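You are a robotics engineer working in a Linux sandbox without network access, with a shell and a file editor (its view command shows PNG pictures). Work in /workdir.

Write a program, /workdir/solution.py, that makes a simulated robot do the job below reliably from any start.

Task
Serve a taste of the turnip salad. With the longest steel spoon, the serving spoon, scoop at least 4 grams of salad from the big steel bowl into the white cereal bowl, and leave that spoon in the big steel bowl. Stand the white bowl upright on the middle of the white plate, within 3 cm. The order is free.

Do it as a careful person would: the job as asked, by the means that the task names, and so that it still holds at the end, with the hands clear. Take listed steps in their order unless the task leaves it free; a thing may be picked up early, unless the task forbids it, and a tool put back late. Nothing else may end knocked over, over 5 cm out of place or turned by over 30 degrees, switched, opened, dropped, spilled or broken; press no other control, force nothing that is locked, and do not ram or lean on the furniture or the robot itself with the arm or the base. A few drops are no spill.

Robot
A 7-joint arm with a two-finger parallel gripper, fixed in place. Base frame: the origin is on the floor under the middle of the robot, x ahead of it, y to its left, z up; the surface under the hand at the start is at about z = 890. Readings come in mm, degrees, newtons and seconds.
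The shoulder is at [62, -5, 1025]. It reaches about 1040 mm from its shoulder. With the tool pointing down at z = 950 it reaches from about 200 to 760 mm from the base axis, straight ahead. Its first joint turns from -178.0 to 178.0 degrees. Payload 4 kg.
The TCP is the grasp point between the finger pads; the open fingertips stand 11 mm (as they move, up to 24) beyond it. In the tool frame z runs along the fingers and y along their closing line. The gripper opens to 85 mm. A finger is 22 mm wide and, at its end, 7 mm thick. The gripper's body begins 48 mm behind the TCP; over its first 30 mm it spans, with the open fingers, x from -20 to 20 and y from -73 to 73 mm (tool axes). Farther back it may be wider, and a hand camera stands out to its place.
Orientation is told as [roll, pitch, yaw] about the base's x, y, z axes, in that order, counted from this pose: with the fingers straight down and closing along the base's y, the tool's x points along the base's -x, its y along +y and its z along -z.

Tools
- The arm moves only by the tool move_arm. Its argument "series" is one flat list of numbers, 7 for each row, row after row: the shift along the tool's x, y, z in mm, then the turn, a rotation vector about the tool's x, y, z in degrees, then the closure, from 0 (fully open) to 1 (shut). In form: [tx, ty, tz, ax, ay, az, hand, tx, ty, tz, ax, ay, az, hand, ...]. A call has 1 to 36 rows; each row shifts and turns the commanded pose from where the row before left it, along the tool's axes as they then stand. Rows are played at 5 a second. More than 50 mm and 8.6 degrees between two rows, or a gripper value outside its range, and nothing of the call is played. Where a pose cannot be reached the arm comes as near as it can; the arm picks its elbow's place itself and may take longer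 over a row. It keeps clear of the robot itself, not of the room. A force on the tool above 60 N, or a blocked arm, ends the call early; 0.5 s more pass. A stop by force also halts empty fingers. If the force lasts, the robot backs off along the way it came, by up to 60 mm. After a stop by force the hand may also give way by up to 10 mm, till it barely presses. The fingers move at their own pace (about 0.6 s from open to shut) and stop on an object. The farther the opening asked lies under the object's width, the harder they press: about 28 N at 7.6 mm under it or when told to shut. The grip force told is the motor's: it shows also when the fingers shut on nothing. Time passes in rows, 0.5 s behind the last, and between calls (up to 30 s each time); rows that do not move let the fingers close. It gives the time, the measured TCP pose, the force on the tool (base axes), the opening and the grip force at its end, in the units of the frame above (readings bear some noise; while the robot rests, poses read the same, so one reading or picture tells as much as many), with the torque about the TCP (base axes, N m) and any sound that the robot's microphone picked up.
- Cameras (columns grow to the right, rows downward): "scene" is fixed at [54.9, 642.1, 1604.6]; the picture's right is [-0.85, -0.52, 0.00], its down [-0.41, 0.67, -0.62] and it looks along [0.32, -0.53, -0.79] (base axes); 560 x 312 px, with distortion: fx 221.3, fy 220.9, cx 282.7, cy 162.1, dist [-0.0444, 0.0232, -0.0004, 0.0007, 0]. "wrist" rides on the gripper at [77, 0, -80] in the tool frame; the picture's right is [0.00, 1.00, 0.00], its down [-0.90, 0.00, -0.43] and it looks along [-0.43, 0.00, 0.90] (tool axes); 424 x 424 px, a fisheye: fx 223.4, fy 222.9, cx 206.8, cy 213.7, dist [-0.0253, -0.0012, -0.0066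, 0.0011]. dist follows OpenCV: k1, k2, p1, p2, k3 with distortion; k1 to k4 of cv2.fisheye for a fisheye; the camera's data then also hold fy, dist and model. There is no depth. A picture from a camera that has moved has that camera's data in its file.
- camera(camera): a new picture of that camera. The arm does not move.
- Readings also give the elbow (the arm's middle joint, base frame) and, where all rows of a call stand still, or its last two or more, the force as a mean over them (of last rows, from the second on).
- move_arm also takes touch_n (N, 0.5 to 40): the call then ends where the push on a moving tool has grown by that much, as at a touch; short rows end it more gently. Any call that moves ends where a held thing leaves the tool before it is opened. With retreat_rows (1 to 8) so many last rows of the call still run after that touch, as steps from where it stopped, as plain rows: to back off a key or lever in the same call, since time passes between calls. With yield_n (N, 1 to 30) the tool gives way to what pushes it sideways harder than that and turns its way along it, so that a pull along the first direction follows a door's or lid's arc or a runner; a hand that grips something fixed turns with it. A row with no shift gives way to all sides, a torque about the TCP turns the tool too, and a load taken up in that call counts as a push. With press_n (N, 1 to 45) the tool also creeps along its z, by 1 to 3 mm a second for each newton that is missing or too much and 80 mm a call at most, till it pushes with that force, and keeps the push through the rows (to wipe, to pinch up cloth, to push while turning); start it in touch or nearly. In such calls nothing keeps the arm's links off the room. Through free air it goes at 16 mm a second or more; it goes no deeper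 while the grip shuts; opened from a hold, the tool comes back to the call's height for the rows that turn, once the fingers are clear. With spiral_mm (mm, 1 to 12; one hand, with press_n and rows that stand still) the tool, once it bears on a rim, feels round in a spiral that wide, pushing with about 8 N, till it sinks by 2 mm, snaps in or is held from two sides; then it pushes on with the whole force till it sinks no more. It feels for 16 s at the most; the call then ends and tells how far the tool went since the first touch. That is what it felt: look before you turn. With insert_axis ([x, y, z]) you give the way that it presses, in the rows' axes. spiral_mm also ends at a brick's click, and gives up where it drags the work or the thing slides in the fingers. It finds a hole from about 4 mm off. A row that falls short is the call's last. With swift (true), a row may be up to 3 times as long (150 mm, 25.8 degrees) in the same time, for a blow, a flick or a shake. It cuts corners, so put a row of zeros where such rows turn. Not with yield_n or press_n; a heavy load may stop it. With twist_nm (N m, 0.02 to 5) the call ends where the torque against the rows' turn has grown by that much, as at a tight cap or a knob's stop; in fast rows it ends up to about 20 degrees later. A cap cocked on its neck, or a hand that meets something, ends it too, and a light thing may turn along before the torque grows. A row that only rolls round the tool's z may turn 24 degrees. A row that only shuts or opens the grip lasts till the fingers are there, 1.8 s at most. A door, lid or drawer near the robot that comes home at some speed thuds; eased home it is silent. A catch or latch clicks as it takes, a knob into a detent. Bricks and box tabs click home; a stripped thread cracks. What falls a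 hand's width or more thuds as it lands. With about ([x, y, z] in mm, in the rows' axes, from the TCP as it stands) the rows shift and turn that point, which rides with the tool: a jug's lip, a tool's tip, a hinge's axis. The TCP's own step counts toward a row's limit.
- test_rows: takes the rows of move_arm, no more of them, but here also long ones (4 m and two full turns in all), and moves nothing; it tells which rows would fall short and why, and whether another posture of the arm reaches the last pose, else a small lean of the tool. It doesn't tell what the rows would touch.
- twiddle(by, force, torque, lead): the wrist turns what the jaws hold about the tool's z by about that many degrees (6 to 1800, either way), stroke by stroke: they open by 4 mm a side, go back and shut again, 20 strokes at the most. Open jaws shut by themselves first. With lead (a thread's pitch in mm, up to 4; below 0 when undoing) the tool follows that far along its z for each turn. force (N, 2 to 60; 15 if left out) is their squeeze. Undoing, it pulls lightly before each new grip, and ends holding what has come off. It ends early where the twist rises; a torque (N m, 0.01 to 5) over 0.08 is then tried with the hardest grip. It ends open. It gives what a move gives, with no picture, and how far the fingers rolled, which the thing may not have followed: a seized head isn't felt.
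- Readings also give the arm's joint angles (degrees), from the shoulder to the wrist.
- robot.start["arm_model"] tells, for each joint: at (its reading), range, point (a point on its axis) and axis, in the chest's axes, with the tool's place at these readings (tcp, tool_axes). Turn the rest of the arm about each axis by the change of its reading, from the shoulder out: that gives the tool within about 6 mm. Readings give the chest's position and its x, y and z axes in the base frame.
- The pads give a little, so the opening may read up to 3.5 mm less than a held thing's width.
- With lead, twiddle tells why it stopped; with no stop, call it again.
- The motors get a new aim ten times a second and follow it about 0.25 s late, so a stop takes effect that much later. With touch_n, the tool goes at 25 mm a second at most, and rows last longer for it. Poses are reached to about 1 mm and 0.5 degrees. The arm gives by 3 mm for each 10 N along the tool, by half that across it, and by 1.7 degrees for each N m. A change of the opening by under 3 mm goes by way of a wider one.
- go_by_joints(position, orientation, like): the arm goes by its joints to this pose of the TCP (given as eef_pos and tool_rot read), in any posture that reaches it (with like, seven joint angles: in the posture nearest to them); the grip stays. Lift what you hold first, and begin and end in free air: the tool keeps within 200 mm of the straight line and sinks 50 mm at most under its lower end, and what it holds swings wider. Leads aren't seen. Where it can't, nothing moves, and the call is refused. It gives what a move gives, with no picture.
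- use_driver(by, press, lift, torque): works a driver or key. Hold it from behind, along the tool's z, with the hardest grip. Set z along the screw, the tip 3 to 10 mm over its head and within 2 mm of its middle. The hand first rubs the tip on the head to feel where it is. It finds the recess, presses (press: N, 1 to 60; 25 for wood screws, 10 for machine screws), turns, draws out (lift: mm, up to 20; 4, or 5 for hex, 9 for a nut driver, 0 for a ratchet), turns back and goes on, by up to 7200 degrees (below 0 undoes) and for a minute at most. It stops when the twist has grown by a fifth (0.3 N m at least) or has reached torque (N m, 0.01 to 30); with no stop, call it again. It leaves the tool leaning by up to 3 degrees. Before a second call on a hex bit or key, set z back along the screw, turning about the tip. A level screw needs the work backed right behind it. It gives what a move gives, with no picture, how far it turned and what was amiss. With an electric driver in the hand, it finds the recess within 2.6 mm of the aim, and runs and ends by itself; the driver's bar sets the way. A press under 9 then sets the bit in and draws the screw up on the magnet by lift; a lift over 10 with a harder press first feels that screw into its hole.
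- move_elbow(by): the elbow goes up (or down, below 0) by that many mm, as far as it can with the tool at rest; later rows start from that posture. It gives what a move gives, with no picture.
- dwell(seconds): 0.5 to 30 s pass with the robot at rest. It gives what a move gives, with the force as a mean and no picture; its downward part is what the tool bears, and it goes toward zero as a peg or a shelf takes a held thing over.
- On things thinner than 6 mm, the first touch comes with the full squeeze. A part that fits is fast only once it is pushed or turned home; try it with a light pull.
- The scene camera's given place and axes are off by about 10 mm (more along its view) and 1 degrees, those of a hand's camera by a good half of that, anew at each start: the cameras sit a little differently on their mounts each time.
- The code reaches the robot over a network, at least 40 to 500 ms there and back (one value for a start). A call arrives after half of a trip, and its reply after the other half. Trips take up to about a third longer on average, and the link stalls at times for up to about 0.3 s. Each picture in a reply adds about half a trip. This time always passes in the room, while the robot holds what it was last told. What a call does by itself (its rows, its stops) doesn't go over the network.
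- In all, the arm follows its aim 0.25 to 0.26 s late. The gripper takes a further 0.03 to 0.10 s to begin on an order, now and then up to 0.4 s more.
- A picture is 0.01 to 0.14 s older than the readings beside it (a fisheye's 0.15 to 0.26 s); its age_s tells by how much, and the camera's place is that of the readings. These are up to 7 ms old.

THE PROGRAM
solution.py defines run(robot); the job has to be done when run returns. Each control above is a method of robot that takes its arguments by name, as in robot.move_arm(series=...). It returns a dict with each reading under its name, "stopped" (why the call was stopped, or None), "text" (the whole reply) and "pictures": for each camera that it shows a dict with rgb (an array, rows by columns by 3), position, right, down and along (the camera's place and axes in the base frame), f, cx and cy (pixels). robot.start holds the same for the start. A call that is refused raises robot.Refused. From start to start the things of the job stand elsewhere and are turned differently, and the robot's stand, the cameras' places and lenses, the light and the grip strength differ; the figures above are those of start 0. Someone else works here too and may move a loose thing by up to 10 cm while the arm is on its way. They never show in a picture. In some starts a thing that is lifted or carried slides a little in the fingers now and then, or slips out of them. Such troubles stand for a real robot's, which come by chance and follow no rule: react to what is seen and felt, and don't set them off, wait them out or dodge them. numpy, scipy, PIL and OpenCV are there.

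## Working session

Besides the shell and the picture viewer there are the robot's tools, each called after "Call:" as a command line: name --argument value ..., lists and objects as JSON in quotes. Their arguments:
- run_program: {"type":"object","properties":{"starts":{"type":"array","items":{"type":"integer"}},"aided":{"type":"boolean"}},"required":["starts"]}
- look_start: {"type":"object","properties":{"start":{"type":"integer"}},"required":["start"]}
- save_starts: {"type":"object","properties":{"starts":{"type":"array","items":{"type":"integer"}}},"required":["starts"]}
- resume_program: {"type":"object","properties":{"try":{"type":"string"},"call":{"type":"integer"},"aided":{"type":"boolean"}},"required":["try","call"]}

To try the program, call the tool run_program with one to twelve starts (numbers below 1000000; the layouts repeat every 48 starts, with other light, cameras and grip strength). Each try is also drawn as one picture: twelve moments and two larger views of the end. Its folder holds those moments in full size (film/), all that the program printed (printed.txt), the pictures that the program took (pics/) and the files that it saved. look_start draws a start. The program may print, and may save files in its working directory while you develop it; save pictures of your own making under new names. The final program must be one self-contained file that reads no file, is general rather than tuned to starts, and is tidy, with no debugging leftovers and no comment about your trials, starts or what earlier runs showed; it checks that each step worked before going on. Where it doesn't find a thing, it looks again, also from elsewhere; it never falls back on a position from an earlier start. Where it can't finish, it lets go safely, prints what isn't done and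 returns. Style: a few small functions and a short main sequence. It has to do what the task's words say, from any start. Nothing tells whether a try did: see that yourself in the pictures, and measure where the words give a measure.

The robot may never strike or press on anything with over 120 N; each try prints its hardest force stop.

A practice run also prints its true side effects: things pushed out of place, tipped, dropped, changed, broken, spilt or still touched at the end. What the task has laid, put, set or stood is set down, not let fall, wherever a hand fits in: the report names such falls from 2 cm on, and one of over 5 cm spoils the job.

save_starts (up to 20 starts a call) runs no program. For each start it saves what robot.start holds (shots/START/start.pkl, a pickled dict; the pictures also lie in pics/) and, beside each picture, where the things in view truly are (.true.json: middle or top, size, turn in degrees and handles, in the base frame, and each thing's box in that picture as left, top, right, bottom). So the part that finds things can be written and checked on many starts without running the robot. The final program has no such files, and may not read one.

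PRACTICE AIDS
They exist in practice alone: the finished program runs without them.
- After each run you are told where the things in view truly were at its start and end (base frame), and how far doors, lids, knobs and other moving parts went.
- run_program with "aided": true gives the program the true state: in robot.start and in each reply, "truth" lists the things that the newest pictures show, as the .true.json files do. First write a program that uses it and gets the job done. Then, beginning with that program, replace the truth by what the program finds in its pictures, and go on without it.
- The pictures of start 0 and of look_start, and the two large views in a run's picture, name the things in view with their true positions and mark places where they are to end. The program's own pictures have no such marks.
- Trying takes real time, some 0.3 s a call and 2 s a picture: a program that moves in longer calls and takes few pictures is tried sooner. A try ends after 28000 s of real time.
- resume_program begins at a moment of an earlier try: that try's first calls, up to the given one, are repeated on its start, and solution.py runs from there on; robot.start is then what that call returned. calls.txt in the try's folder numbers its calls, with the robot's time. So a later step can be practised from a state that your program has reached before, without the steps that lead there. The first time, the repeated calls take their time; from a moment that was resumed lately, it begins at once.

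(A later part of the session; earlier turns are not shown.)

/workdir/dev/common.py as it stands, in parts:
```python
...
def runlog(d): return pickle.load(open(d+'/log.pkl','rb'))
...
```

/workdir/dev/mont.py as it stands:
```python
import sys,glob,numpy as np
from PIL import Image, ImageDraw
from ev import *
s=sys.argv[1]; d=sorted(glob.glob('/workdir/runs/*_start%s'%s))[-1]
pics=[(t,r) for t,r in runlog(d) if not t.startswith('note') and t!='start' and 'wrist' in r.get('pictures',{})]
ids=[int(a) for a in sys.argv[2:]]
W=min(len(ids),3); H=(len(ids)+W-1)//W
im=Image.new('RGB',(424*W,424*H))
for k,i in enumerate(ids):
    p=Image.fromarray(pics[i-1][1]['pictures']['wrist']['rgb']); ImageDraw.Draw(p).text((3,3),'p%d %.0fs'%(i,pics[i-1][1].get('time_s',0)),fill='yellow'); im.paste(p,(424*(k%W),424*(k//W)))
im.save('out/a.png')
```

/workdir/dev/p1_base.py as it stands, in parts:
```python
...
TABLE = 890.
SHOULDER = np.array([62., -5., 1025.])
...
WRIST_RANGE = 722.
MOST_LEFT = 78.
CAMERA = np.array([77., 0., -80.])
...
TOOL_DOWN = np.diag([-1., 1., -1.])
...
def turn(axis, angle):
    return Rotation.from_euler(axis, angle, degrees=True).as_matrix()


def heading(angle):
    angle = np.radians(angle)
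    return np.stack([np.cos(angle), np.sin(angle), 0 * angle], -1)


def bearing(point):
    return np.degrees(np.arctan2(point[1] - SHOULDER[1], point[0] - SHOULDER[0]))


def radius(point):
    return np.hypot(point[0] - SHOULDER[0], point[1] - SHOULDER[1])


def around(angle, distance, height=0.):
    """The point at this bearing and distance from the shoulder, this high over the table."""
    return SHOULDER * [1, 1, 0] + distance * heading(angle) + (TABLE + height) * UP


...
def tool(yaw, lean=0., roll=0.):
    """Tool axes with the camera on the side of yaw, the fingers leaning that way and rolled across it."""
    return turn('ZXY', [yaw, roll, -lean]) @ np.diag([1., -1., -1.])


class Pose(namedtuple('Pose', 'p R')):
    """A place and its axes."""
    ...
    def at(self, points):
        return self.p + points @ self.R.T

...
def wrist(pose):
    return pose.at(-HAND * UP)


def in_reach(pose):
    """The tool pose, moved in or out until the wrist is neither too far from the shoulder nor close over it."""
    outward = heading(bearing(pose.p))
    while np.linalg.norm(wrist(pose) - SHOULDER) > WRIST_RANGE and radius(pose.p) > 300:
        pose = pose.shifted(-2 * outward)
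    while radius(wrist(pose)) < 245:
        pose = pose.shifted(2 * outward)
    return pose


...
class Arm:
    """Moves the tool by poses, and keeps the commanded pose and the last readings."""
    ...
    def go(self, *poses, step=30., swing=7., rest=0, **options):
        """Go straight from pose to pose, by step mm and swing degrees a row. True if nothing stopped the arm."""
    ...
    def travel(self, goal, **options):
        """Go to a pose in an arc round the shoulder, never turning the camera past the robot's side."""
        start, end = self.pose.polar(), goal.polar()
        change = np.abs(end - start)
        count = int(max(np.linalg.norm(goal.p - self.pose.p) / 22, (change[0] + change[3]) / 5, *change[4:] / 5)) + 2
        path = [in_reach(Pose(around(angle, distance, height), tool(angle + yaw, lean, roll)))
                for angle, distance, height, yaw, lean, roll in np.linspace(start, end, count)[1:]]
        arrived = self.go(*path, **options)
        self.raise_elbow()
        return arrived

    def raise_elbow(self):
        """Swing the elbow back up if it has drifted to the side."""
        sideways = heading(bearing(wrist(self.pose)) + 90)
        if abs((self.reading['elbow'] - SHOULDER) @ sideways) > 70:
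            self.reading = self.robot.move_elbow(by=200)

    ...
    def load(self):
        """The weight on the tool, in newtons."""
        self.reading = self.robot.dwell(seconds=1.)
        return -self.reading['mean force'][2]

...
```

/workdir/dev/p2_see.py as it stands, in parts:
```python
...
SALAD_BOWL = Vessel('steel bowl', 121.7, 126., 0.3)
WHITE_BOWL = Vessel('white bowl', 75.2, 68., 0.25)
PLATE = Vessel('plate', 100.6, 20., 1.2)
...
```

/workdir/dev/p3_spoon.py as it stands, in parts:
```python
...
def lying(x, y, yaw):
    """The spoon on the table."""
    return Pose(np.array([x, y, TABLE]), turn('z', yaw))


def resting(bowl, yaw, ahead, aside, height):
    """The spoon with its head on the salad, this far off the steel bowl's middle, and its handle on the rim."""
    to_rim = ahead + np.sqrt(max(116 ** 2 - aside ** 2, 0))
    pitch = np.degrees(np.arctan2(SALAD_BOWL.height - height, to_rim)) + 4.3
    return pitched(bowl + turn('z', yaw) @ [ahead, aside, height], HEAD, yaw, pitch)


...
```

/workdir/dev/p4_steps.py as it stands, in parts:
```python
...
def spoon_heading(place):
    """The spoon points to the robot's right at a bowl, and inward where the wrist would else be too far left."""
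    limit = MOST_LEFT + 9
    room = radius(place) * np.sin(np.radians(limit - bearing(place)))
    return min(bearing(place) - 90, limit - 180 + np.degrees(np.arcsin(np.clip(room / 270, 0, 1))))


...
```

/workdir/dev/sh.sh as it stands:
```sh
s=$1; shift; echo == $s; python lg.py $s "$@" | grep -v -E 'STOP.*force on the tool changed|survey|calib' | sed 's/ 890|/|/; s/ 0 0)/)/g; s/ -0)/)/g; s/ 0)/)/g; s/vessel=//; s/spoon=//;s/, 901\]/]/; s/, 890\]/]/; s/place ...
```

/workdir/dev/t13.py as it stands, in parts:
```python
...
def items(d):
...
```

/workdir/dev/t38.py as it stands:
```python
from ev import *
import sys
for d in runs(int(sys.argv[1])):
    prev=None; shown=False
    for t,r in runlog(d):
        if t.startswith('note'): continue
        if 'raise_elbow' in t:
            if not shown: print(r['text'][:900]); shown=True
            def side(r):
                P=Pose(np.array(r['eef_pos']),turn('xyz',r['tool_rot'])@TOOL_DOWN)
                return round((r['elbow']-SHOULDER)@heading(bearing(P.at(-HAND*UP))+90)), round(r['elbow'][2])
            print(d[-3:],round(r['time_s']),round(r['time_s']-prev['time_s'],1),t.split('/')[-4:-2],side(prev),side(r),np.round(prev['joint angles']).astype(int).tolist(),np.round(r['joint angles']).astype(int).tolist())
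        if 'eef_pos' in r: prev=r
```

View /workdir/dev/out/a.png

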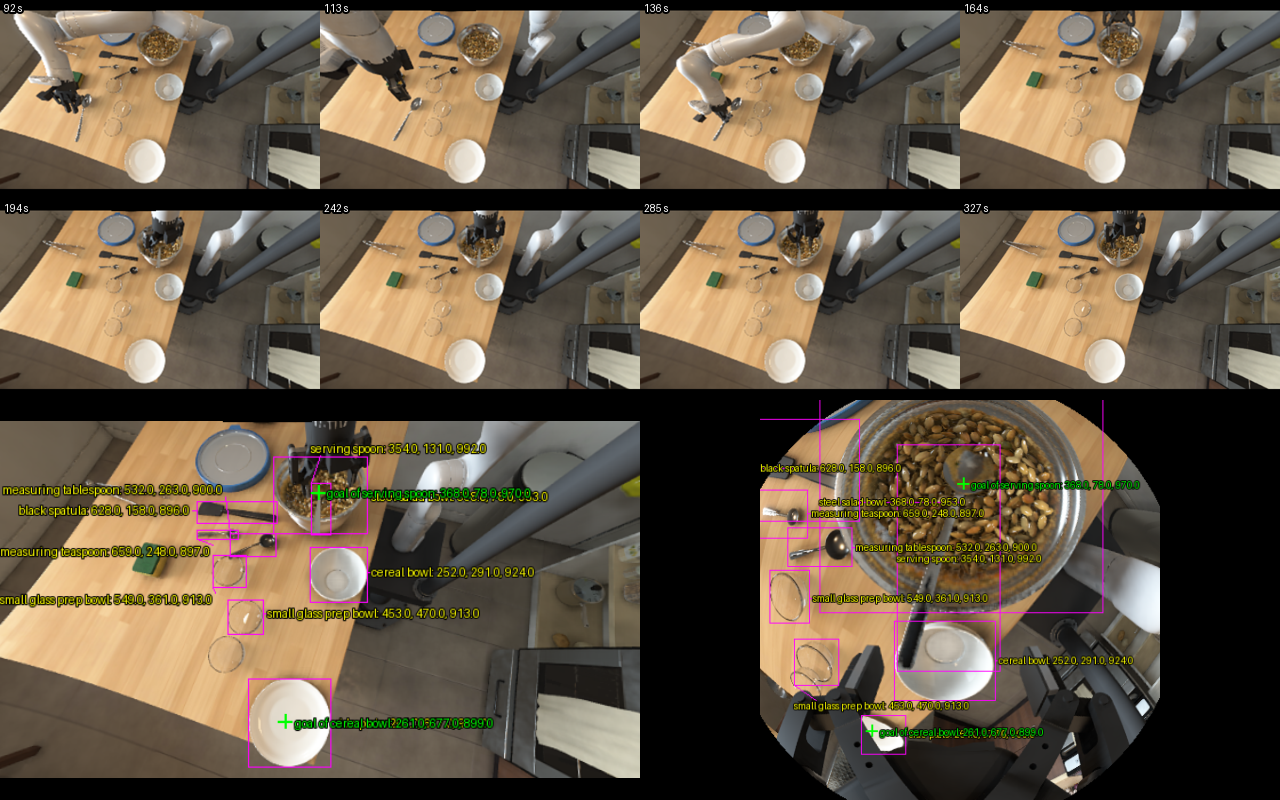

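```bash
cd /workdir/dev; cat kin.py | head -30; sed -n 1,25p ev.py; python - <<'E'
import pickle,numpy as np
s=pickle.load(open('/workdir/shots/0/start.pkl','rb')); m=s['arm_model']
print(type(m), m.keys() if isinstance(m,dict) else len(m))
print(str(m)[:1300])
E
sed -n 1,3p ../runs/018_start157/calls.txt | cut -c1-200
```

```text
from ev import *
import ev
L1,L2=420.7,314.3
def joints(pose):
    z=pose.R[:,2]; w=pose.p-HAND*z-SHOULDER; d=np.linalg.norm(w); u=w/d
    up=UP-u*u[2]; up/=np.linalg.norm(up); a=(L1**2-L2**2+d*d)/(2*d); e=a*u+np.sqrt(max(L1**2-a*a,0))*up
    f=(w-e)/np.linalg.norm(w-e); j6=np.degrees(np.arccos(f@z)); j4=np.degrees(np.arccos(np.clip(f@e/L1,-1,1)))
    n=f-z*(f@z); j7=np.degrees(np.arctan2(n@pose.R[:,1],n@pose.R[:,0]))
    return np.array([np.degrees(np.arctan2(w[1],w[0])),j4,j6,j7,d])
def layouts():
    for s in range(48):
        d,t=load(s); names={x['name']:x for c in t.values() for x in c}
        yield s,{v:np.array([*names[n]['centre'][:2],TABLE]) for v,n in NAMES.items()}
if __name__=='__main__':
  LAYS=list(layouts())
  for beta in (83,90,95):
    for lean in (30,25):
      for carry in ((42,205,-8),(42,180,-5)):
        ev.MOST_LEFT=beta-5; held=Pose(on_handle(SCOOPING),tool(0,lean)).inverse(); o='%d %d %s'%(beta,lean,carry[1])
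        for name,ves,path in (('Wc',WHITE_BOWL,[carry]),('Wp',WHITE_BOWL,POUR),('S',SALAD_BOWL,SCOOP[:-1]+[carry]+LAY)):
            J=np.array([joints(p) for s,P in LAYS for p in along_path(held,P[ves],path)])
            o+=' | %s J1<%.0f J4<%.0f J6<%.0f J7 %.0f..%.0f'%(name,J[:,0].max(),J[:,1].max(),J[:,2].max(),J[:,3].min(),J[:,3].max())
        print(o)
from common import *
import importlib,sys
src=''.join(open('/workdir/dev/'+f).read() for f in sorted(os.listdir('/workdir/dev')) if f[0]=='p' and f[1].isdigit() and f.endswith('.py'))
exec(src)
NAMES={SALAD_BOWL:'steel salad bowl',WHITE_BOWL:'cereal bowl',PLATE:'side plate'}
EYE=Pose(np.zeros(3),np.eye(3))
def shots(d):
    known={}; out=[]; last=None
    L=runlog(d)
    for t,r in L:
        for th in r.get('truth',[]) or []: known.setdefault(th['name'],th)
    for t,r in L:
        for th in r.get('truth',[]) or []: known[th['name']]=th
        if 'eef_pos' in r: last=r
        if 'wrist' in r.get('pictures',{}): out.append((t,r['pictures']['wrist'],dict(known),last))
    return out
def runs(n): return sorted(glob.glob('/workdir/runs/%03d_*'%n),key=lambda d:int(d.split('start')[1]))
<class 'dict'> dict_keys(['at', 'range', 'point', 'axis', 'slides', 'tcp', 'tool_axes'])
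{'at': [25.82, 14.94, -10.84, 59.74, 2.86, 105.54, 144.51], 'range': [[-175.0, 175.0], [-126.0, 126.0], [-175.0, 175.0], [2.0, 145.0], [-175.0, 175.0], [-117.0, 117.0], [-175.0, 175.0]], 'point': [[60.0, 0.0, -128.4], [62.3, -4.8, 0.0], [113.9, 13.0, 203.3], [159.0, 41.8, 406.8], [318.6, 163.6, 463.1], [401.6, 223.1, 491.5], [401.5, 223.3, 324.0]], 'axis': [[0.0, 0.0, 1.0], [-0.4355, 0.9002, 0.0], [-0.2321, -0.1123, -0.9662], [-0.5913, 0.805, 0.0485], [-0.784, -0.5598, -0.2682], [-0.5812, 0.8138, 0.0005], [0.0, -0.0006, 1.0]], 'slides': [False, False, False, False, False, False, False], 'tcp': [401.5, 223.4, 182.0], 'tool_axes': [[-1.0, -0.0008, 0.0], [-0.0008, 1.0, 0.0006], [0.0, 0.0006, -1.0]]}
1 6.9 s go_by_joints
2 7.7 s move_arm
3 8.5 s move_arm
```

```bash
cd /workdir/dev; cat > sim.py <<'E'
from ev import *
import ev,pickle
M=pickle.load(open('/workdir/shots/0/start.pkl','rb'))['arm_model']
AT=np.array(M['at']); PT=np.array(M['point'])+[0,0,1024.8]; AX=np.array(M['axis']); AX/=np.linalg.norm(AX,axis=1)[:,None]
T0=Pose(np.array(M['tcp'])+[0,0,1024.8],np.array(M['tool_axes']).T)
def fk(q):
    G=Pose(np.zeros(3),np.eye(3)); pts=[];ax=[]
    for i in range(7):
        pts.append(G.at(PT[i])); ax.append(G.R@AX[i])
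        R=Rotation.from_rotvec(AX[i]*(q[i]-AT[i]),degrees=True).as_matrix()
        G=G@Pose(PT[i]-R@PT[i],R)
    return G@T0,np.array(pts),np.array(ax)
def ik(q,goal,W=np.ones(7)):
    for _ in range(4):
        T,p,a=fk(q); e=np.r_[(goal.p-T.p)/1000,Rotation.from_matrix(goal.R@T.R.T).as_rotvec()]
        J=np.vstack([np.cross(a,(T.p-p)/1000).T,a.T])*W
        q=q+np.degrees(W*(J.T@np.linalg.solve(J@J.T+1e-6*np.eye(6),e)))
    return q
class Fake:
    def __init__(s,q,W=np.ones(7)): s.q=np.array(q,float); s.W=W; s.T=fk(s.q)[0]; s.hist=[]; s.rows=0; s.start=s.read()
    def read(s):
        T,p,a=fk(s.q)
        return dict(eef_pos=T.p,tool_rot=Rotation.from_matrix(T.R@TOOL_DOWN).as_euler('xyz',degrees=True),elbow=p[3],stopped=None,opening=85)
    def move_arm(s,series,**k):
        for r in np.reshape(series,(-1,7)):
            s.T=s.T@Pose(r[:3],Rotation.from_rotvec(r[3:6],degrees=True).as_matrix()); s.q=ik(s.q,s.T,s.W); s.hist.append((s.q.copy(),fk(s.q)[1][3])); s.rows+=1
        return s.read()
    def move_elbow(s,by): return s.read()
if __name__=='__main__':
  for s,n in (('157',18),('150',17)):
    L=[(t,r) for t,r in runlog('/workdir/runs/%03d_start%s'%(n,s)) if 'eef_pos' in r]
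    i=next(i for i,(t,r) in enumerate(L) if 'spoon_in_bowl' in t)
    j=next(j for j in range(i,len(L)) if 'raise' in L[j][0])-1
    print(s,np.round(L[i-1][1]['joint angles']),'->',np.round(L[j][1]['joint angles']),L[j][1]['elbow'])
    f=Fake(L[i-1][1]['joint angles']); arm=Arm(f); r=L[j][1]
    arm.travel(Pose(np.array(r['eef_pos']),turn('xyz',r['tool_rot'])@TOOL_DOWN)); print(np.round(f.q),f.read()['elbow'].round(),f.rows)
E
python sim.py; python - <<'E'
import sys; sys.path.insert(0,'/workdir/dev')
from ev import *
for t,r in runlog('/workdir/runs/018_start157'):
    if 'meet' in r.get('text','') : print(r['elbow'],np.round(r['joint angles']),r['eef_pos']); 
E
```

```text
157 [-19.  21.   5. 105. -44.  99. 141.] -> [-62. -13. -93.  89.  -1.  86. -71.] [4.9, 82.7, 1432.7]
[-61. -16. -88.  89.  -5.  86. -67.] [  -9.  102. 1427.] 38
150 [-48.   9.  -6. 113. -35.  96. 140.] -> [-88. -50. -44.  94. -35. 116. -38.] [44.8, 327.2, 1294.4]
[-75. -39. -53.  94. -28. 106. -56.] [ -15.  258. 1348.] 45
[4.9, 82.7, 1432.7] [-62. -13. -93.  89.  -1.  86. -71.] [319.8, 207.9, 1130.2]
[-0.0, 83.5, 1433.0] [-62. -13. -92.  90.  -1.  86. -72.] [320.3, 205.5, 1127.4]
[-0.0, 83.5, 1433.0] [-62. -13. -92.  90.  -1.  86. -72.] [320.3, 205.5, 1127.4]
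[2.3, 86.5, 1434.0] [-62. -13. -92.  89.  -2.  86. -72.] [320.3, 206.9, 1132.3]
[-5.0, 76.5, 1432.7] [-56. -13. -89.  88.  -3.  88. -68.] [301.0, 223.6, 1137.5]
[-7.4, 84.9, 1430.7] [-59. -14. -90.  88.  -4.  88. -68.] [301.8, 224.0, 1137.5]
[4.9, 79.8, 1435.8] [-63. -12. -90.  93.  -4.  84. -76.] [316.9, 194.4, 1111.3]
[4.6, 81.6, 1432.9] [-63. -12. -90.  93.  -4.  84. -76.] [316.9, 194.5, 1111.4]
[5.5, 75.9, 1434.6] [-62. -12. -90.  92.  -4.  86. -76.] [316.6, 195.5, 1119.7]
[-11.1, 76.2, 1431.9] [-55. -13. -87.  89.  -8.  89. -67.] [282.0, 233.6, 1133.4]
[-10.0, 83.6, 1434.4] [-57. -14. -88.  88.  -8.  90. -68.] [284.2, 232.9, 1133.8]
[-9.6, 80.3, 1430.3] [-56. -14. -87.  89.  -8.  89. -68.] [284.8, 230.7, 1132.7]
[13.3, 80.0, 1432.8] [-68. -12. -92.  99.  -6.  79. -78.] [316.2, 181.3, 1073.9]
[13.5, 80.7, 1436.6] [-67. -12. -92.  98.  -6.  80. -78.] [315.9, 181.4, 1080.5]
[-16.3, 69.5, 1432.4] [-49. -13. -85.  90. -11.  90. -61.] [243.5, 258.3, 1130.1]
[-18.6, 72.7, 1431.8] [-50. -14. -85.  90. -12.  90. -62.] [247.2, 256.0, 1130.0]
[13.4, 81.9, 1432.8] [-66. -12. -85.  99. -10.  81. -73.] [313.7, 169.4, 1080.3]
[13.7, 81.7, 1432.7] [-66. -12. -85.  99. -10.  81. -73.] [313.4, 169.5, 1080.3]
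[9.2, 77.8, 1432.2] [-65. -12. -84.  96. -10.  84. -74.] [313.2, 171.1, 1096.6]
[10.1, 80.4, 1433.2] [-65. -12. -84.  96. -10.  84. -74.] [312.9, 172.2, 1096.8]
[10.6, 86.9, 1433.3] [-66. -13. -85.  96. -10.  85. -74.] [312.9, 175.2, 1100.1]
[10.6, 86.9, 1433.3] [-66. -13. -85.  96. -10.  85. -74.] [312.8, 175.2, 1100.0]
[10.6, 86.9, 1433.3] [-66. -13. -85.  96. -10.  85. -74.] [312.8, 175.2, 1100.0]
[10.2, 83.6, 1434.0] [-65. -12. -84.  94. -10.  87. -74.] [311.8, 175.4, 1108.4]
[10.2, 83.6, 1434.0] [-65. -12. -84.  94. -10.  87. -74.] [312.4, 175.1, 1108.6]
[10.2, 83.6, 1434.0] [-65. -13. -84.  94. -10.  87. -74.] [312.2, 176.3, 1109.6]
[5.0, 84.2, 1435.0] [-64. -13. -83.  94. -10.  86. -75.] [313.1, 176.4, 1108.7]
[5.0, 84.2, 1435.0] [-64. -13. -83.  94. -10.  86. -75.] [313.4, 175.2, 1107.3]
[8.9, 82.7, 1435.9] [-64. -13. -83.  94. -10.  87. -75.] [313.3, 175.4, 1111.2]
[8.9, 82.7, 1435.9] [-64. -13. -83.  94. -10.  87. -75.] [313.3, 175.3, 1111.1]
[8.9, 82.7, 1435.9] [-64. -13. -83.  94. -10.  87. -75.] [313.3, 175.3, 1111.2]
[6.4, 85.3, 1432.7] [-64. -13. -83.  94. -10.  86. -75.] [314.0, 173.0, 1109.2]
[6.4, 85.3, 1432.7] [-64. -13. -83.  94. -10.  86. -75.] [314.0, 173.0, 1109.3]
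[6.4, 85.3, 1432.7] [-64. -13. -83.  94. -10.  87. -75.] [314.1, 173.4, 1110.3]
[6.9, 82.5, 1433.1] [-64. -13. -83.  94. -10.  87. -75.] [313.6, 174.4, 1110.5]
[6.9, 82.5, 1433.1] [-64. -13. -83.  94. -10.  87. -75.] [313.6, 174.4, 1110.4]
[7.3, 80.5, 1436.0] [-65. -12. -84.  94. -10.  87. -75.] [313.2, 174.6, 1110.3]
[10.3, 85.8, 1432.6] [-66. -12. -84.  94. -10.  87. -75.] [313.7, 175.2, 1111.0]
[9.1, 85.7, 1435.5] [-66. -12. -84.  94. -10.  87. -74.] [313.8, 175.4, 1110.6]
[9.1, 85.7, 1435.5] [-66. -12. -84.  94. -10.  87. -74.] [313.8, 175.4, 1110.6]
[9.1, 85.7, 1435.5] [-66. -12. -84.  94. -10.  87. -74.] [313.8, 175.4, 1110.6]
[9.1, 85.7, 1435.5] [-66. -12. -84.  94. -10.  87. -74.] [313.8, 175.4, 1110.6]
[9.1, 85.7, 1435.5] [-66. -12. -84.  94. -10.  87. -74.] [313.8, 175.4, 1110.6]
[9.1, 85.7, 1435.5] [-66. -12. -84.  94. -10.  87. -74.] [313.8, 175.4, 1110.6]
[9.1, 85.7, 1435.5] [-66. -12. -84.  94. -10.  87. -74.] [313.8, 175.4, 1110.6]
```

```bash
cd /workdir/dev; cat > sim2.py <<'E'
from sim import *
import sys
G=ev.__dict__
class F2(Fake):
    Refused=KeyError
    def __init__(s,q): s.op=85; s.tags=[]; super().__init__(q)
    def read(s): r=super().read(); r['opening']=s.op; r['mean force']=[0,0,0]; return r
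    def move_arm(s,series,**k):
        c=series[-1]; s.op=11 if c==1 else 85*(1-c); n=len(s.hist); r=super().move_arm(series)
        import inspect; f=inspect.currentframe(); t=[]
        while f: t.append(f.f_code.co_name); f=f.f_back
        t=[w for w in t if w not in('move_arm','go','look','serve','run','one','<module>','shift')]
        s.tags+=['/'.join(t[:3][::-1])]*(len(s.hist)-n); return r
    def go_by_joints(s,position,orientation,like):
        s.T=Pose(np.array(position),turn('xyz',orientation)@TOOL_DOWN); s.q=np.array(like,float)
        for _ in range(3): s.q=ik(s.q,s.T)
        return s.read()
    def dwell(s,seconds): return s.read()
    def move_elbow(s,by): s.raised=getattr(s,'raised',0)+1; return s.read()
    def camera(s,camera): return {'pictures':{'wrist':None}}
def one(s,flip=0,scoops=2):
    d,t=load(s); names={x['name']:x for c in t.values() for x in c}
    P={v:np.array([*names[n]['centre'][:2],TABLE]) for v,n in NAMES.items()}
    sp=names.get('serving spoon')
    st={'spoon':lying(*sp['centre'][:2],sp['yaw']+flip) if sp else lying(*around(bearing(P[WHITE_BOWL]),800)[:2],30),'n':0}
    class V:
        def __init__(s,*a): s.pose=f.T
    G['View']=V; G['note']=lambda *a,**k:(st.update(spoon=k['place']) if a[0]=='plan' else P.update({WHITE_BOWL:P[PLATE]}) if a[0]=='down' else None)
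    G['spot_vessel']=lambda v,ves,n,r:(P[ves].copy(),0.8); G['fit_mount']=lambda *a:(EYE,0)
    G['spot_spoon']=SPOT(st); G['still_there']=lambda *a:True; G['spoon_roll']=lambda *a:0.
    G['clearance_map']=lambda *a:(lambda p:np.array([50.])); G['regauge']=lambda a,v,h:h
    G['fit_spoon']=lambda v,po,*r:resting(P[SALAD_BOWL],spoon_heading(P[SALAD_BOWL]),35,0,65); G['outline_score']=lambda *a:0.6
    def area(*a): st['n']+=1; return 1e4*(st['n']>=scoops)
    G['salad_area']=area
    f=F2(d['joint angles']); G['run'](f); return f
SPOT=lambda st:(lambda *a:(st['spoon'],1.) if 'spoon_score' in G else st['spoon'])
if __name__=='__main__':
    out=[]
    for s in [int(a) for a in sys.argv[1:]] or range(48):
        f=one(s); Q=np.array([h[0] for h in f.hist]); E=np.array([h[1] for h in f.hist])-SHOULDER
        W=np.array([wrist(fk(q)[0]) for q in Q[::4]])-SHOULDER; u=W[:,:2]/np.linalg.norm(W[:,:2],axis=1)[:,None]; e=E[::4,:2]
        side=u[:,0]*e[:,1]-u[:,1]*e[:,0]; back=-(u*e).sum(1); i=np.abs(side).argmax()
        out.append((s,round(side[i]),round(back.max()),round(-E[:,0].min()),round(Q[:,3].max()),round(np.abs(Q[:,5]).max()),round(np.abs(Q[:,6]).max()),f.rows,getattr(f,'raised',0),f.tags[4*i][-34:]))
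    print('s side back -x J4 J6 J7 rows raised')
    for o in sorted(out,key=lambda o:-abs(o[1]))[:8]: print(*o)
    A=np.array([o[1:9] for o in out]); print('max',np.abs(A).max(0),'median',np.median(np.abs(A),0))
E
time python sim2.py 6 13 26 40 45
```

```text
s side back -x J4 J6 J7 rows raised
6 308 54 240 126 140 136 1175 15 lay_in_bowl/let_go/grip
45 296 33 219 125 130 132 1152 14 lay_in_bowl/let_go/grip
26 294 60 246 126 111 147 1055 14 scoop
13 264 45 193 126 109 146 1114 12 scoop
40 -245 55 226 123 109 151 1124 10 stand_on_plate/let_go/grip
max [ 308   60  246  126  140  151 1175   15] median [ 294.   54.  226.  126.  111.  146. 1124.   14.]
real	0m10.870s
user	0m10.934s
sys	0m0.111s
```

```bash
cd /workdir/dev; python - <<'E'
s=open('p1_base.py').read()
s=s.replace('def in_reach(pose):','def in_reach(pose, nearest=245.):').replace('radius(wrist(pose)) < 245','radius(wrist(pose)) < nearest')
s=s.replace('''tool(angle + yaw, lean, roll)))
                for angle, distance, height, yaw, lean, roll in np.linspace(start, end, count)[1:]]
        arrived = self.go(*path, **options)''','''tool(angle + yaw, lean, roll)), SWEEP)
                for angle, distance, height, yaw, lean, roll in np.linspace(start, end, count)[:-1]]
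        arrived = self.go(*path, goal, **options)''')
s=s.replace('MOST_LEFT = 78.','SWEEP = 340.\nMOST_LEFT = 78.')
open('p1_base.py','w').write(s)
E
for v in 320 360 400; do sed -i "s/^SWEEP = .*/SWEEP = $v./" p1_base.py; echo $v; python sim2.py 6 13 26 40 45 | tail -6; done
```

```text
320
6 -246 66 66 126 119 161 1221 7 pour
26 -211 63 92 127 109 164 1119 7 stand_on_plate/let_go/grip
45 -189 25 24 117 107 148 1188 6 stand_on_plate/let_go/grip
13 -154 25 10 118 110 147 1148 4 stand_on_plate/let_go/grip
40 -120 25 137 117 107 144 1157 1 d_on_plate/carry_to_plate/set_down
max [ 246   66  137  127  119  164 1221    7] median [ 189.   25.   66.  118.  109.  148. 1157.    6.]
360
45 -101 1 24 117 107 140 1206 1 d_on_plate/carry_to_plate/set_down
26 -93 62 65 127 108 153 1153 1 stand_on_plate/let_go/grip
13 -83 15 8 116 108 149 1155 1 stand_on_plate/let_go
40 63 -1 130 112 108 145 1162 0 scoop
max [ 144   64  130  127  113  153 1237    4] median [9.300e+01 1.500e+01 6.400e+01 1.170e+02 1.080e+02 1.490e+02 1.162e+03
 1.000e+00]
400
40 137 1 126 109 110 146 1184 5 scoop
6 -127 62 58 127 109 148 1275 2 fetch_spoon/slide_spoon/let_go
13 106 25 80 116 110 151 1173 2 pour/travel
45 74 24 24 117 109 141 1248 0 fetch_spoon/slide_spoon/let_go
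26 -73 60 62 127 109 150 1203 0 scoop
max [ 137   62  126  127  110  151 1275    5] median [ 106.   25.   62.  117.  109.  148. 1203.    2.]
```

```bash
cd /workdir/dev; python - <<'E'
s=open('sim2.py').read()
s=s.replace("    def move_elbow(s,by): s.raised=getattr(s,'raised',0)+1; return s.read()",
"""    def move_elbow(s,by):
        s.raised=getattr(s,'raised',0)+1
        for _ in range(200):
            T,p,a=fk(s.q); J=np.vstack([np.cross(a,(T.p-p)/1000).T,a.T]); n=np.linalg.svd(J)[2][-1]
            g=np.cross(a[:3],p[3]-p[:3]).T@n[:3]; w=heading(bearing(wrist(T))+90); side=(p[3]-SHOULDER)@w
            if abs(side)<25: break
            s.q=ik(s.q-np.sign(g@w)*np.sign(side)*n*3,s.T); s.hist.append((s.q.copy(),fk(s.q)[1][3])); s.tags.append('elbow')
        return s.read()""")
s=s.replace("round(-E[:,0].min())","round(np.hypot(E[:,0]+57,E[:,1]-88).min())").replace("s side back -x","s side back mast").replace("print('max',np.abs(A).max(0),'median',np.median(np.abs(A),0))","print('max',np.abs(A).max(0),'median',np.median(np.abs(A),0).astype(int),'mast',np.sort(A[:,2])[:6],'J3',J3)").replace("    out=[]\n","    out=[]; J3=0\n").replace("        out.append(","        J3=max(J3,round(np.abs(Q[:,[0,2,4]]).max())); out.append(").replace("[:8]: print","[:4]: print")
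open('sim2.py','w').write(s)
s=open('p1_base.py').read().replace("@ sideways) > 70","@ sideways) > 50"); open('p1_base.py','w').write(s)
E
for v in 340 380; do sed -i "s/^SWEEP = .*/SWEEP = $v./" p1_base.py; echo $v; python sim2.py | tail -6; done
```

```text
340
s side back mast J4 J6 J7 rows raised
7 -131 24 87 118 107 148 1182 4 fetch_spoon/slide_spoon/let_go
30 -116 35 86 118 107 143 1072 2 lay_in_bowl/let_go/grip
25 -109 25 86 117 107 141 1167 3 lay_in_bowl/let_go/grip
47 -107 67 87 120 107 151 1283 2 fetch_spoon/slide_spoon/let_go
max [ 131   67  101  128  120  161 1283    4] median [  80   25   87  117  107  143 1084    2] mast [44 49 59 60 69 70] J3 128
380
s side back mast J4 J6 J7 rows raised
6 -130 56 64 128 108 155 1258 1 fetch_spoon/slide_spoon/let_go
7 -129 25 74 118 108 147 1208 2 fetch_spoon/slide_spoon/let_go
10 -128 25 93 116 108 136 1078 0 lay_in_bowl
41 -126 47 62 126 108 161 1146 2 scoop
max [ 130   68  101  128  120  161 1317    3] median [  81   25   74  117  108  143 1111    1] mast [25 37 54 55 58 59] J3 126
```

```bash
cd /workdir/dev; sed -i "s/^SWEEP = .*/SWEEP = 340./" p1_base.py; cat > t41.py <<'E'
from sim2 import *
out=[]
for flip in (0,180):
  for s in range(48):
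    f=one(s,flip); E=np.array([h[1] for h in f.hist])-SHOULDER; D=np.hypot(E[:,0]+57,E[:,1]-88); i=D.argmin(); Q=np.array([h[0] for h in f.hist])
    out.append((round(D[i]),s,flip,E[i].round().tolist(),f.hist[i][0].round().astype(int).tolist(),f.tags[i][-40:],round(np.abs(Q[:,6]).max())))
for o in sorted(out)[:7]: print(*o)
print(sorted(o[-1] for o in out)[-6:])
E
python t41.py
```

```text
44 34 0 [-24.0, 116.0, 405.0] [104, 15, 25, 98, 24, 91, -129] pour 135
49 22 0 [-12.0, 107.0, 408.0] [99, 14, -8, 95, 12, 80, -44] locate/look_down_on/travel 129
49 30 180 [-30.0, 129.0, 401.0] [105, 17, 27, 96, 24, 90, -126] lay_in_bowl/hold_over_bowl/travel 132
50 36 180 [-7.0, 88.0, 412.0] [97, 11, 13, 108, 15, 71, -34] stand_on_plate/lift_bowl 142
50 42 180 [-8.0, 95.0, 411.0] [97, 13, -21, 122, 23, 60, -51] stand_on_plate/let_go 136
51 41 180 [-7.0, 101.0, 410.0] [97, 13, 23, 83, 3, 92, -41] stand_on_plate/lift_bowl/travel 136
55 6 180 [-3.0, 95.0, 411.0] [94, 12, 21, 82, 2, 93, -45] stand_on_plate/lift_bowl/travel 138
[155, 156, 157, 158, 159, 161]
```

```bash
cd /workdir/dev; python t38.py 18 | grep -E '^(184|189)' | cut -c1-200; sh sh.sh 189 | sed -n '/regripped/,$p' | head -24; python - <<'E'
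from ev import *
for t,r in runlog('/workdir/runs/018_start189'):
    if 'wrist' in r.get('pictures',{}) and t!='start': 
        k=globals().get('k',0)+1
        if k in range(20,34): print(k,t[-40:],end=' | ')
E
```

```text
184 431 2.2 ['carry_to_plate', 'carry_to_plate'] (-96, 1400) (-49, 1411) [-53, 27, -44, 93, 33, 53, 49] [-40, 23, -24, 93, 20, 49, 59]
189 228 2.7 ['look_for_roll', 'look'] (124, 1239) (21, 1294) [83, 59, 62, 53, -22, 66, -53] [66, 50, 10, 52, 27, 68, -78]
189 318 1.9 ['serve', 'pour'] (-99, 1399) (-41, 1414) [54, 27, -47, 88, 42, 104, -145] [70, 22, -21, 89, 34, 98, -136]
189 653 1.3 ['carry_to_plate', 'carry_to_plate'] (-94, 1408) (-66, 1413) [42, 25, -44, 95, 33, 53, 46] [49, 23, -33, 95, 26, 50, 52]
298s p21 regripped op 8.2 
 318s STOP serve/serve/pour/travel/raise_elbow None row 1 [240,317,1068]
320s p22 stands white bowl [296,267] 0.31 op 8.2 true [295,267]
326s p22 poured op 8.2 
333s p23 stands steel bowl [369,26] 0.56 op 8.2 true [368,28]
343s p23 laid (362 86 983|-84 22) tip=61.65 op 8.2 true [362,92,1002] y-84 t19
353s p24 locate white bowl [297,267] 0.85 true [295,267]
353s p24 area area=141 
357s p25 stands steel bowl [368,28] 0.45 true [368,28]
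357s p25 resting (363 101 987|-83 27) 0.59 true [363,94,995] y-83 t27
367s p25 regripped op 9.2 
386s p26 stands white bowl [295,267] 0.36 op 9.2 true [295,267]
392s p26 poured op 9.2 
400s p27 stands steel bowl [369,27] 0.70 op 9.2 true [368,28]
410s p27 laid (363 87 977|-84 22) tip=56.80 op 9.2 true [365,81,986] y-84 t31
420s p28 locate white bowl [296,267] 0.85 true [295,267]
420s p28 area area=3326 
424s p29 stands steel bowl [368,28] 0.43 true [368,28]
424s p29 resting (364 87 978|-85 29) 0.65 true [365,81,986] y-84 t31
434s p29 regripped op 9.3 
454s p30 stands white bowl [296,267] 0.28 op 9.3 true [295,267]
459s p30 poured op 9.3 
467s p31 stands steel bowl [369,26] 0.77 op 9.3 true [368,28]
477s p31 laid (363 84 982|-84 22) tip=61.16 op 9.3 true [363,79,990] y-84 t27
20 serve/serve/spoon_in_bowl/look | 21 serve/serve/pour/look | 22 ve/serve/lay_in_bowl/hold_over_bowl/look | 23 serve/serve/locate/look_down_on/look | 24 serve/serve/spoon_in_bowl/look | 25 serve/serve/pour/look | 26 ve/serve/lay_in_bowl/hold_over_bowl/look | 27 serve/serve/locate/look_down_on/look | 28 serve/serve/spoon_in_bowl/look | 29 serve/serve/pour/look | 30 ve/serve/lay_in_bowl/hold_over_bowl/look | 31 serve/serve/locate/look_down_on/look | 32 serve/serve/spoon_in_bowl/look | 33 stand_on_plate/locate/look_down_on/look | 
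```

```bash
cd /workdir/dev; python mont.py 189 20 21 23 25 27 31; python - <<'E'
from ev import *
on=False
for t,r in runlog('/workdir/runs/018_start189'):
    if 'time_s' in r and 286<r['time_s']<345:
        th=[x for x in r.get('truth',[]) or [] if x['name']=='serving spoon']
        print(round(r['time_s']),t[-28:],np.round(r.get('force',0),1),r.get('opening'),r.get('gripper_force'))
E
```

```text
288 spoon_in_bowl/look/travel/go [-0.1 -0.1 -0.1] 85.3 0.0
289 /serve/spoon_in_bowl/look/go [ 0.   0.1 -0.3] 85.3 0.1
292 erve/serve/take_from_bowl/go [ 0.2  0.1 -0.3] 85.3 0.2
294 serve/take_from_bowl/grip/go [ 0.  -1.1  0. ] 39.6 0.0
297 erve/serve/take_from_bowl/go [-0.1 -0.2  0.3] 39.6 0.0
298 serve/take_from_bowl/grip/go [ 0.1  0.6 -0.9] 8.2 30.1
301 serve/serve/scoop/go [-0.2  0.1 -1.5] 8.2 30.2
309 serve/serve/scoop/go [ 0.1 -1.  -0.7] 8.2 29.5
310 serve/serve/scoop/go [-0.5  0.2 -0.7] 8.2 30.1
316 serve/serve/pour/travel/go [ 0.3 -0.1 -0.5] 8.2 30.0
318 erve/pour/travel/raise_elbow [ 0.5  1.8 -0.4] 8.2 29.3
319 serve/serve/pour/go [-0.5 -0.5 -1.6] 8.2 29.4
320 serve/serve/pour/look/go [-0.1 -0.1 -1.4] 8.2 29.6
326 serve/serve/pour/go [-0.2 -0.5 -0.8] 8.2 29.7
330 serve/serve/pour/go [ 0.4  0.2 -0.1] 8.2 30.0
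332 old_over_bowl/look/travel/go [ 0.2 -0.5 -0.5] 8.2 29.5
333 _bowl/hold_over_bowl/look/go [ 0.4 -0.1 -1.2] 8.2 29.8
335 serve/serve/lay_in_bowl/go [ 0.7 -0.7  0.3] 8.2 29.5
338 serve/serve/lay_in_bowl/go [-0.2 -0.8 -1.1] 8.2 30.4
343 serve/serve/lay_in_bowl/go [-0.1  0.1 -0.2] 8.2 29.8
345 e/lay_in_bowl/let_go/grip/go [-0.5 -0.4 -0.1] 36.4 0.2
```

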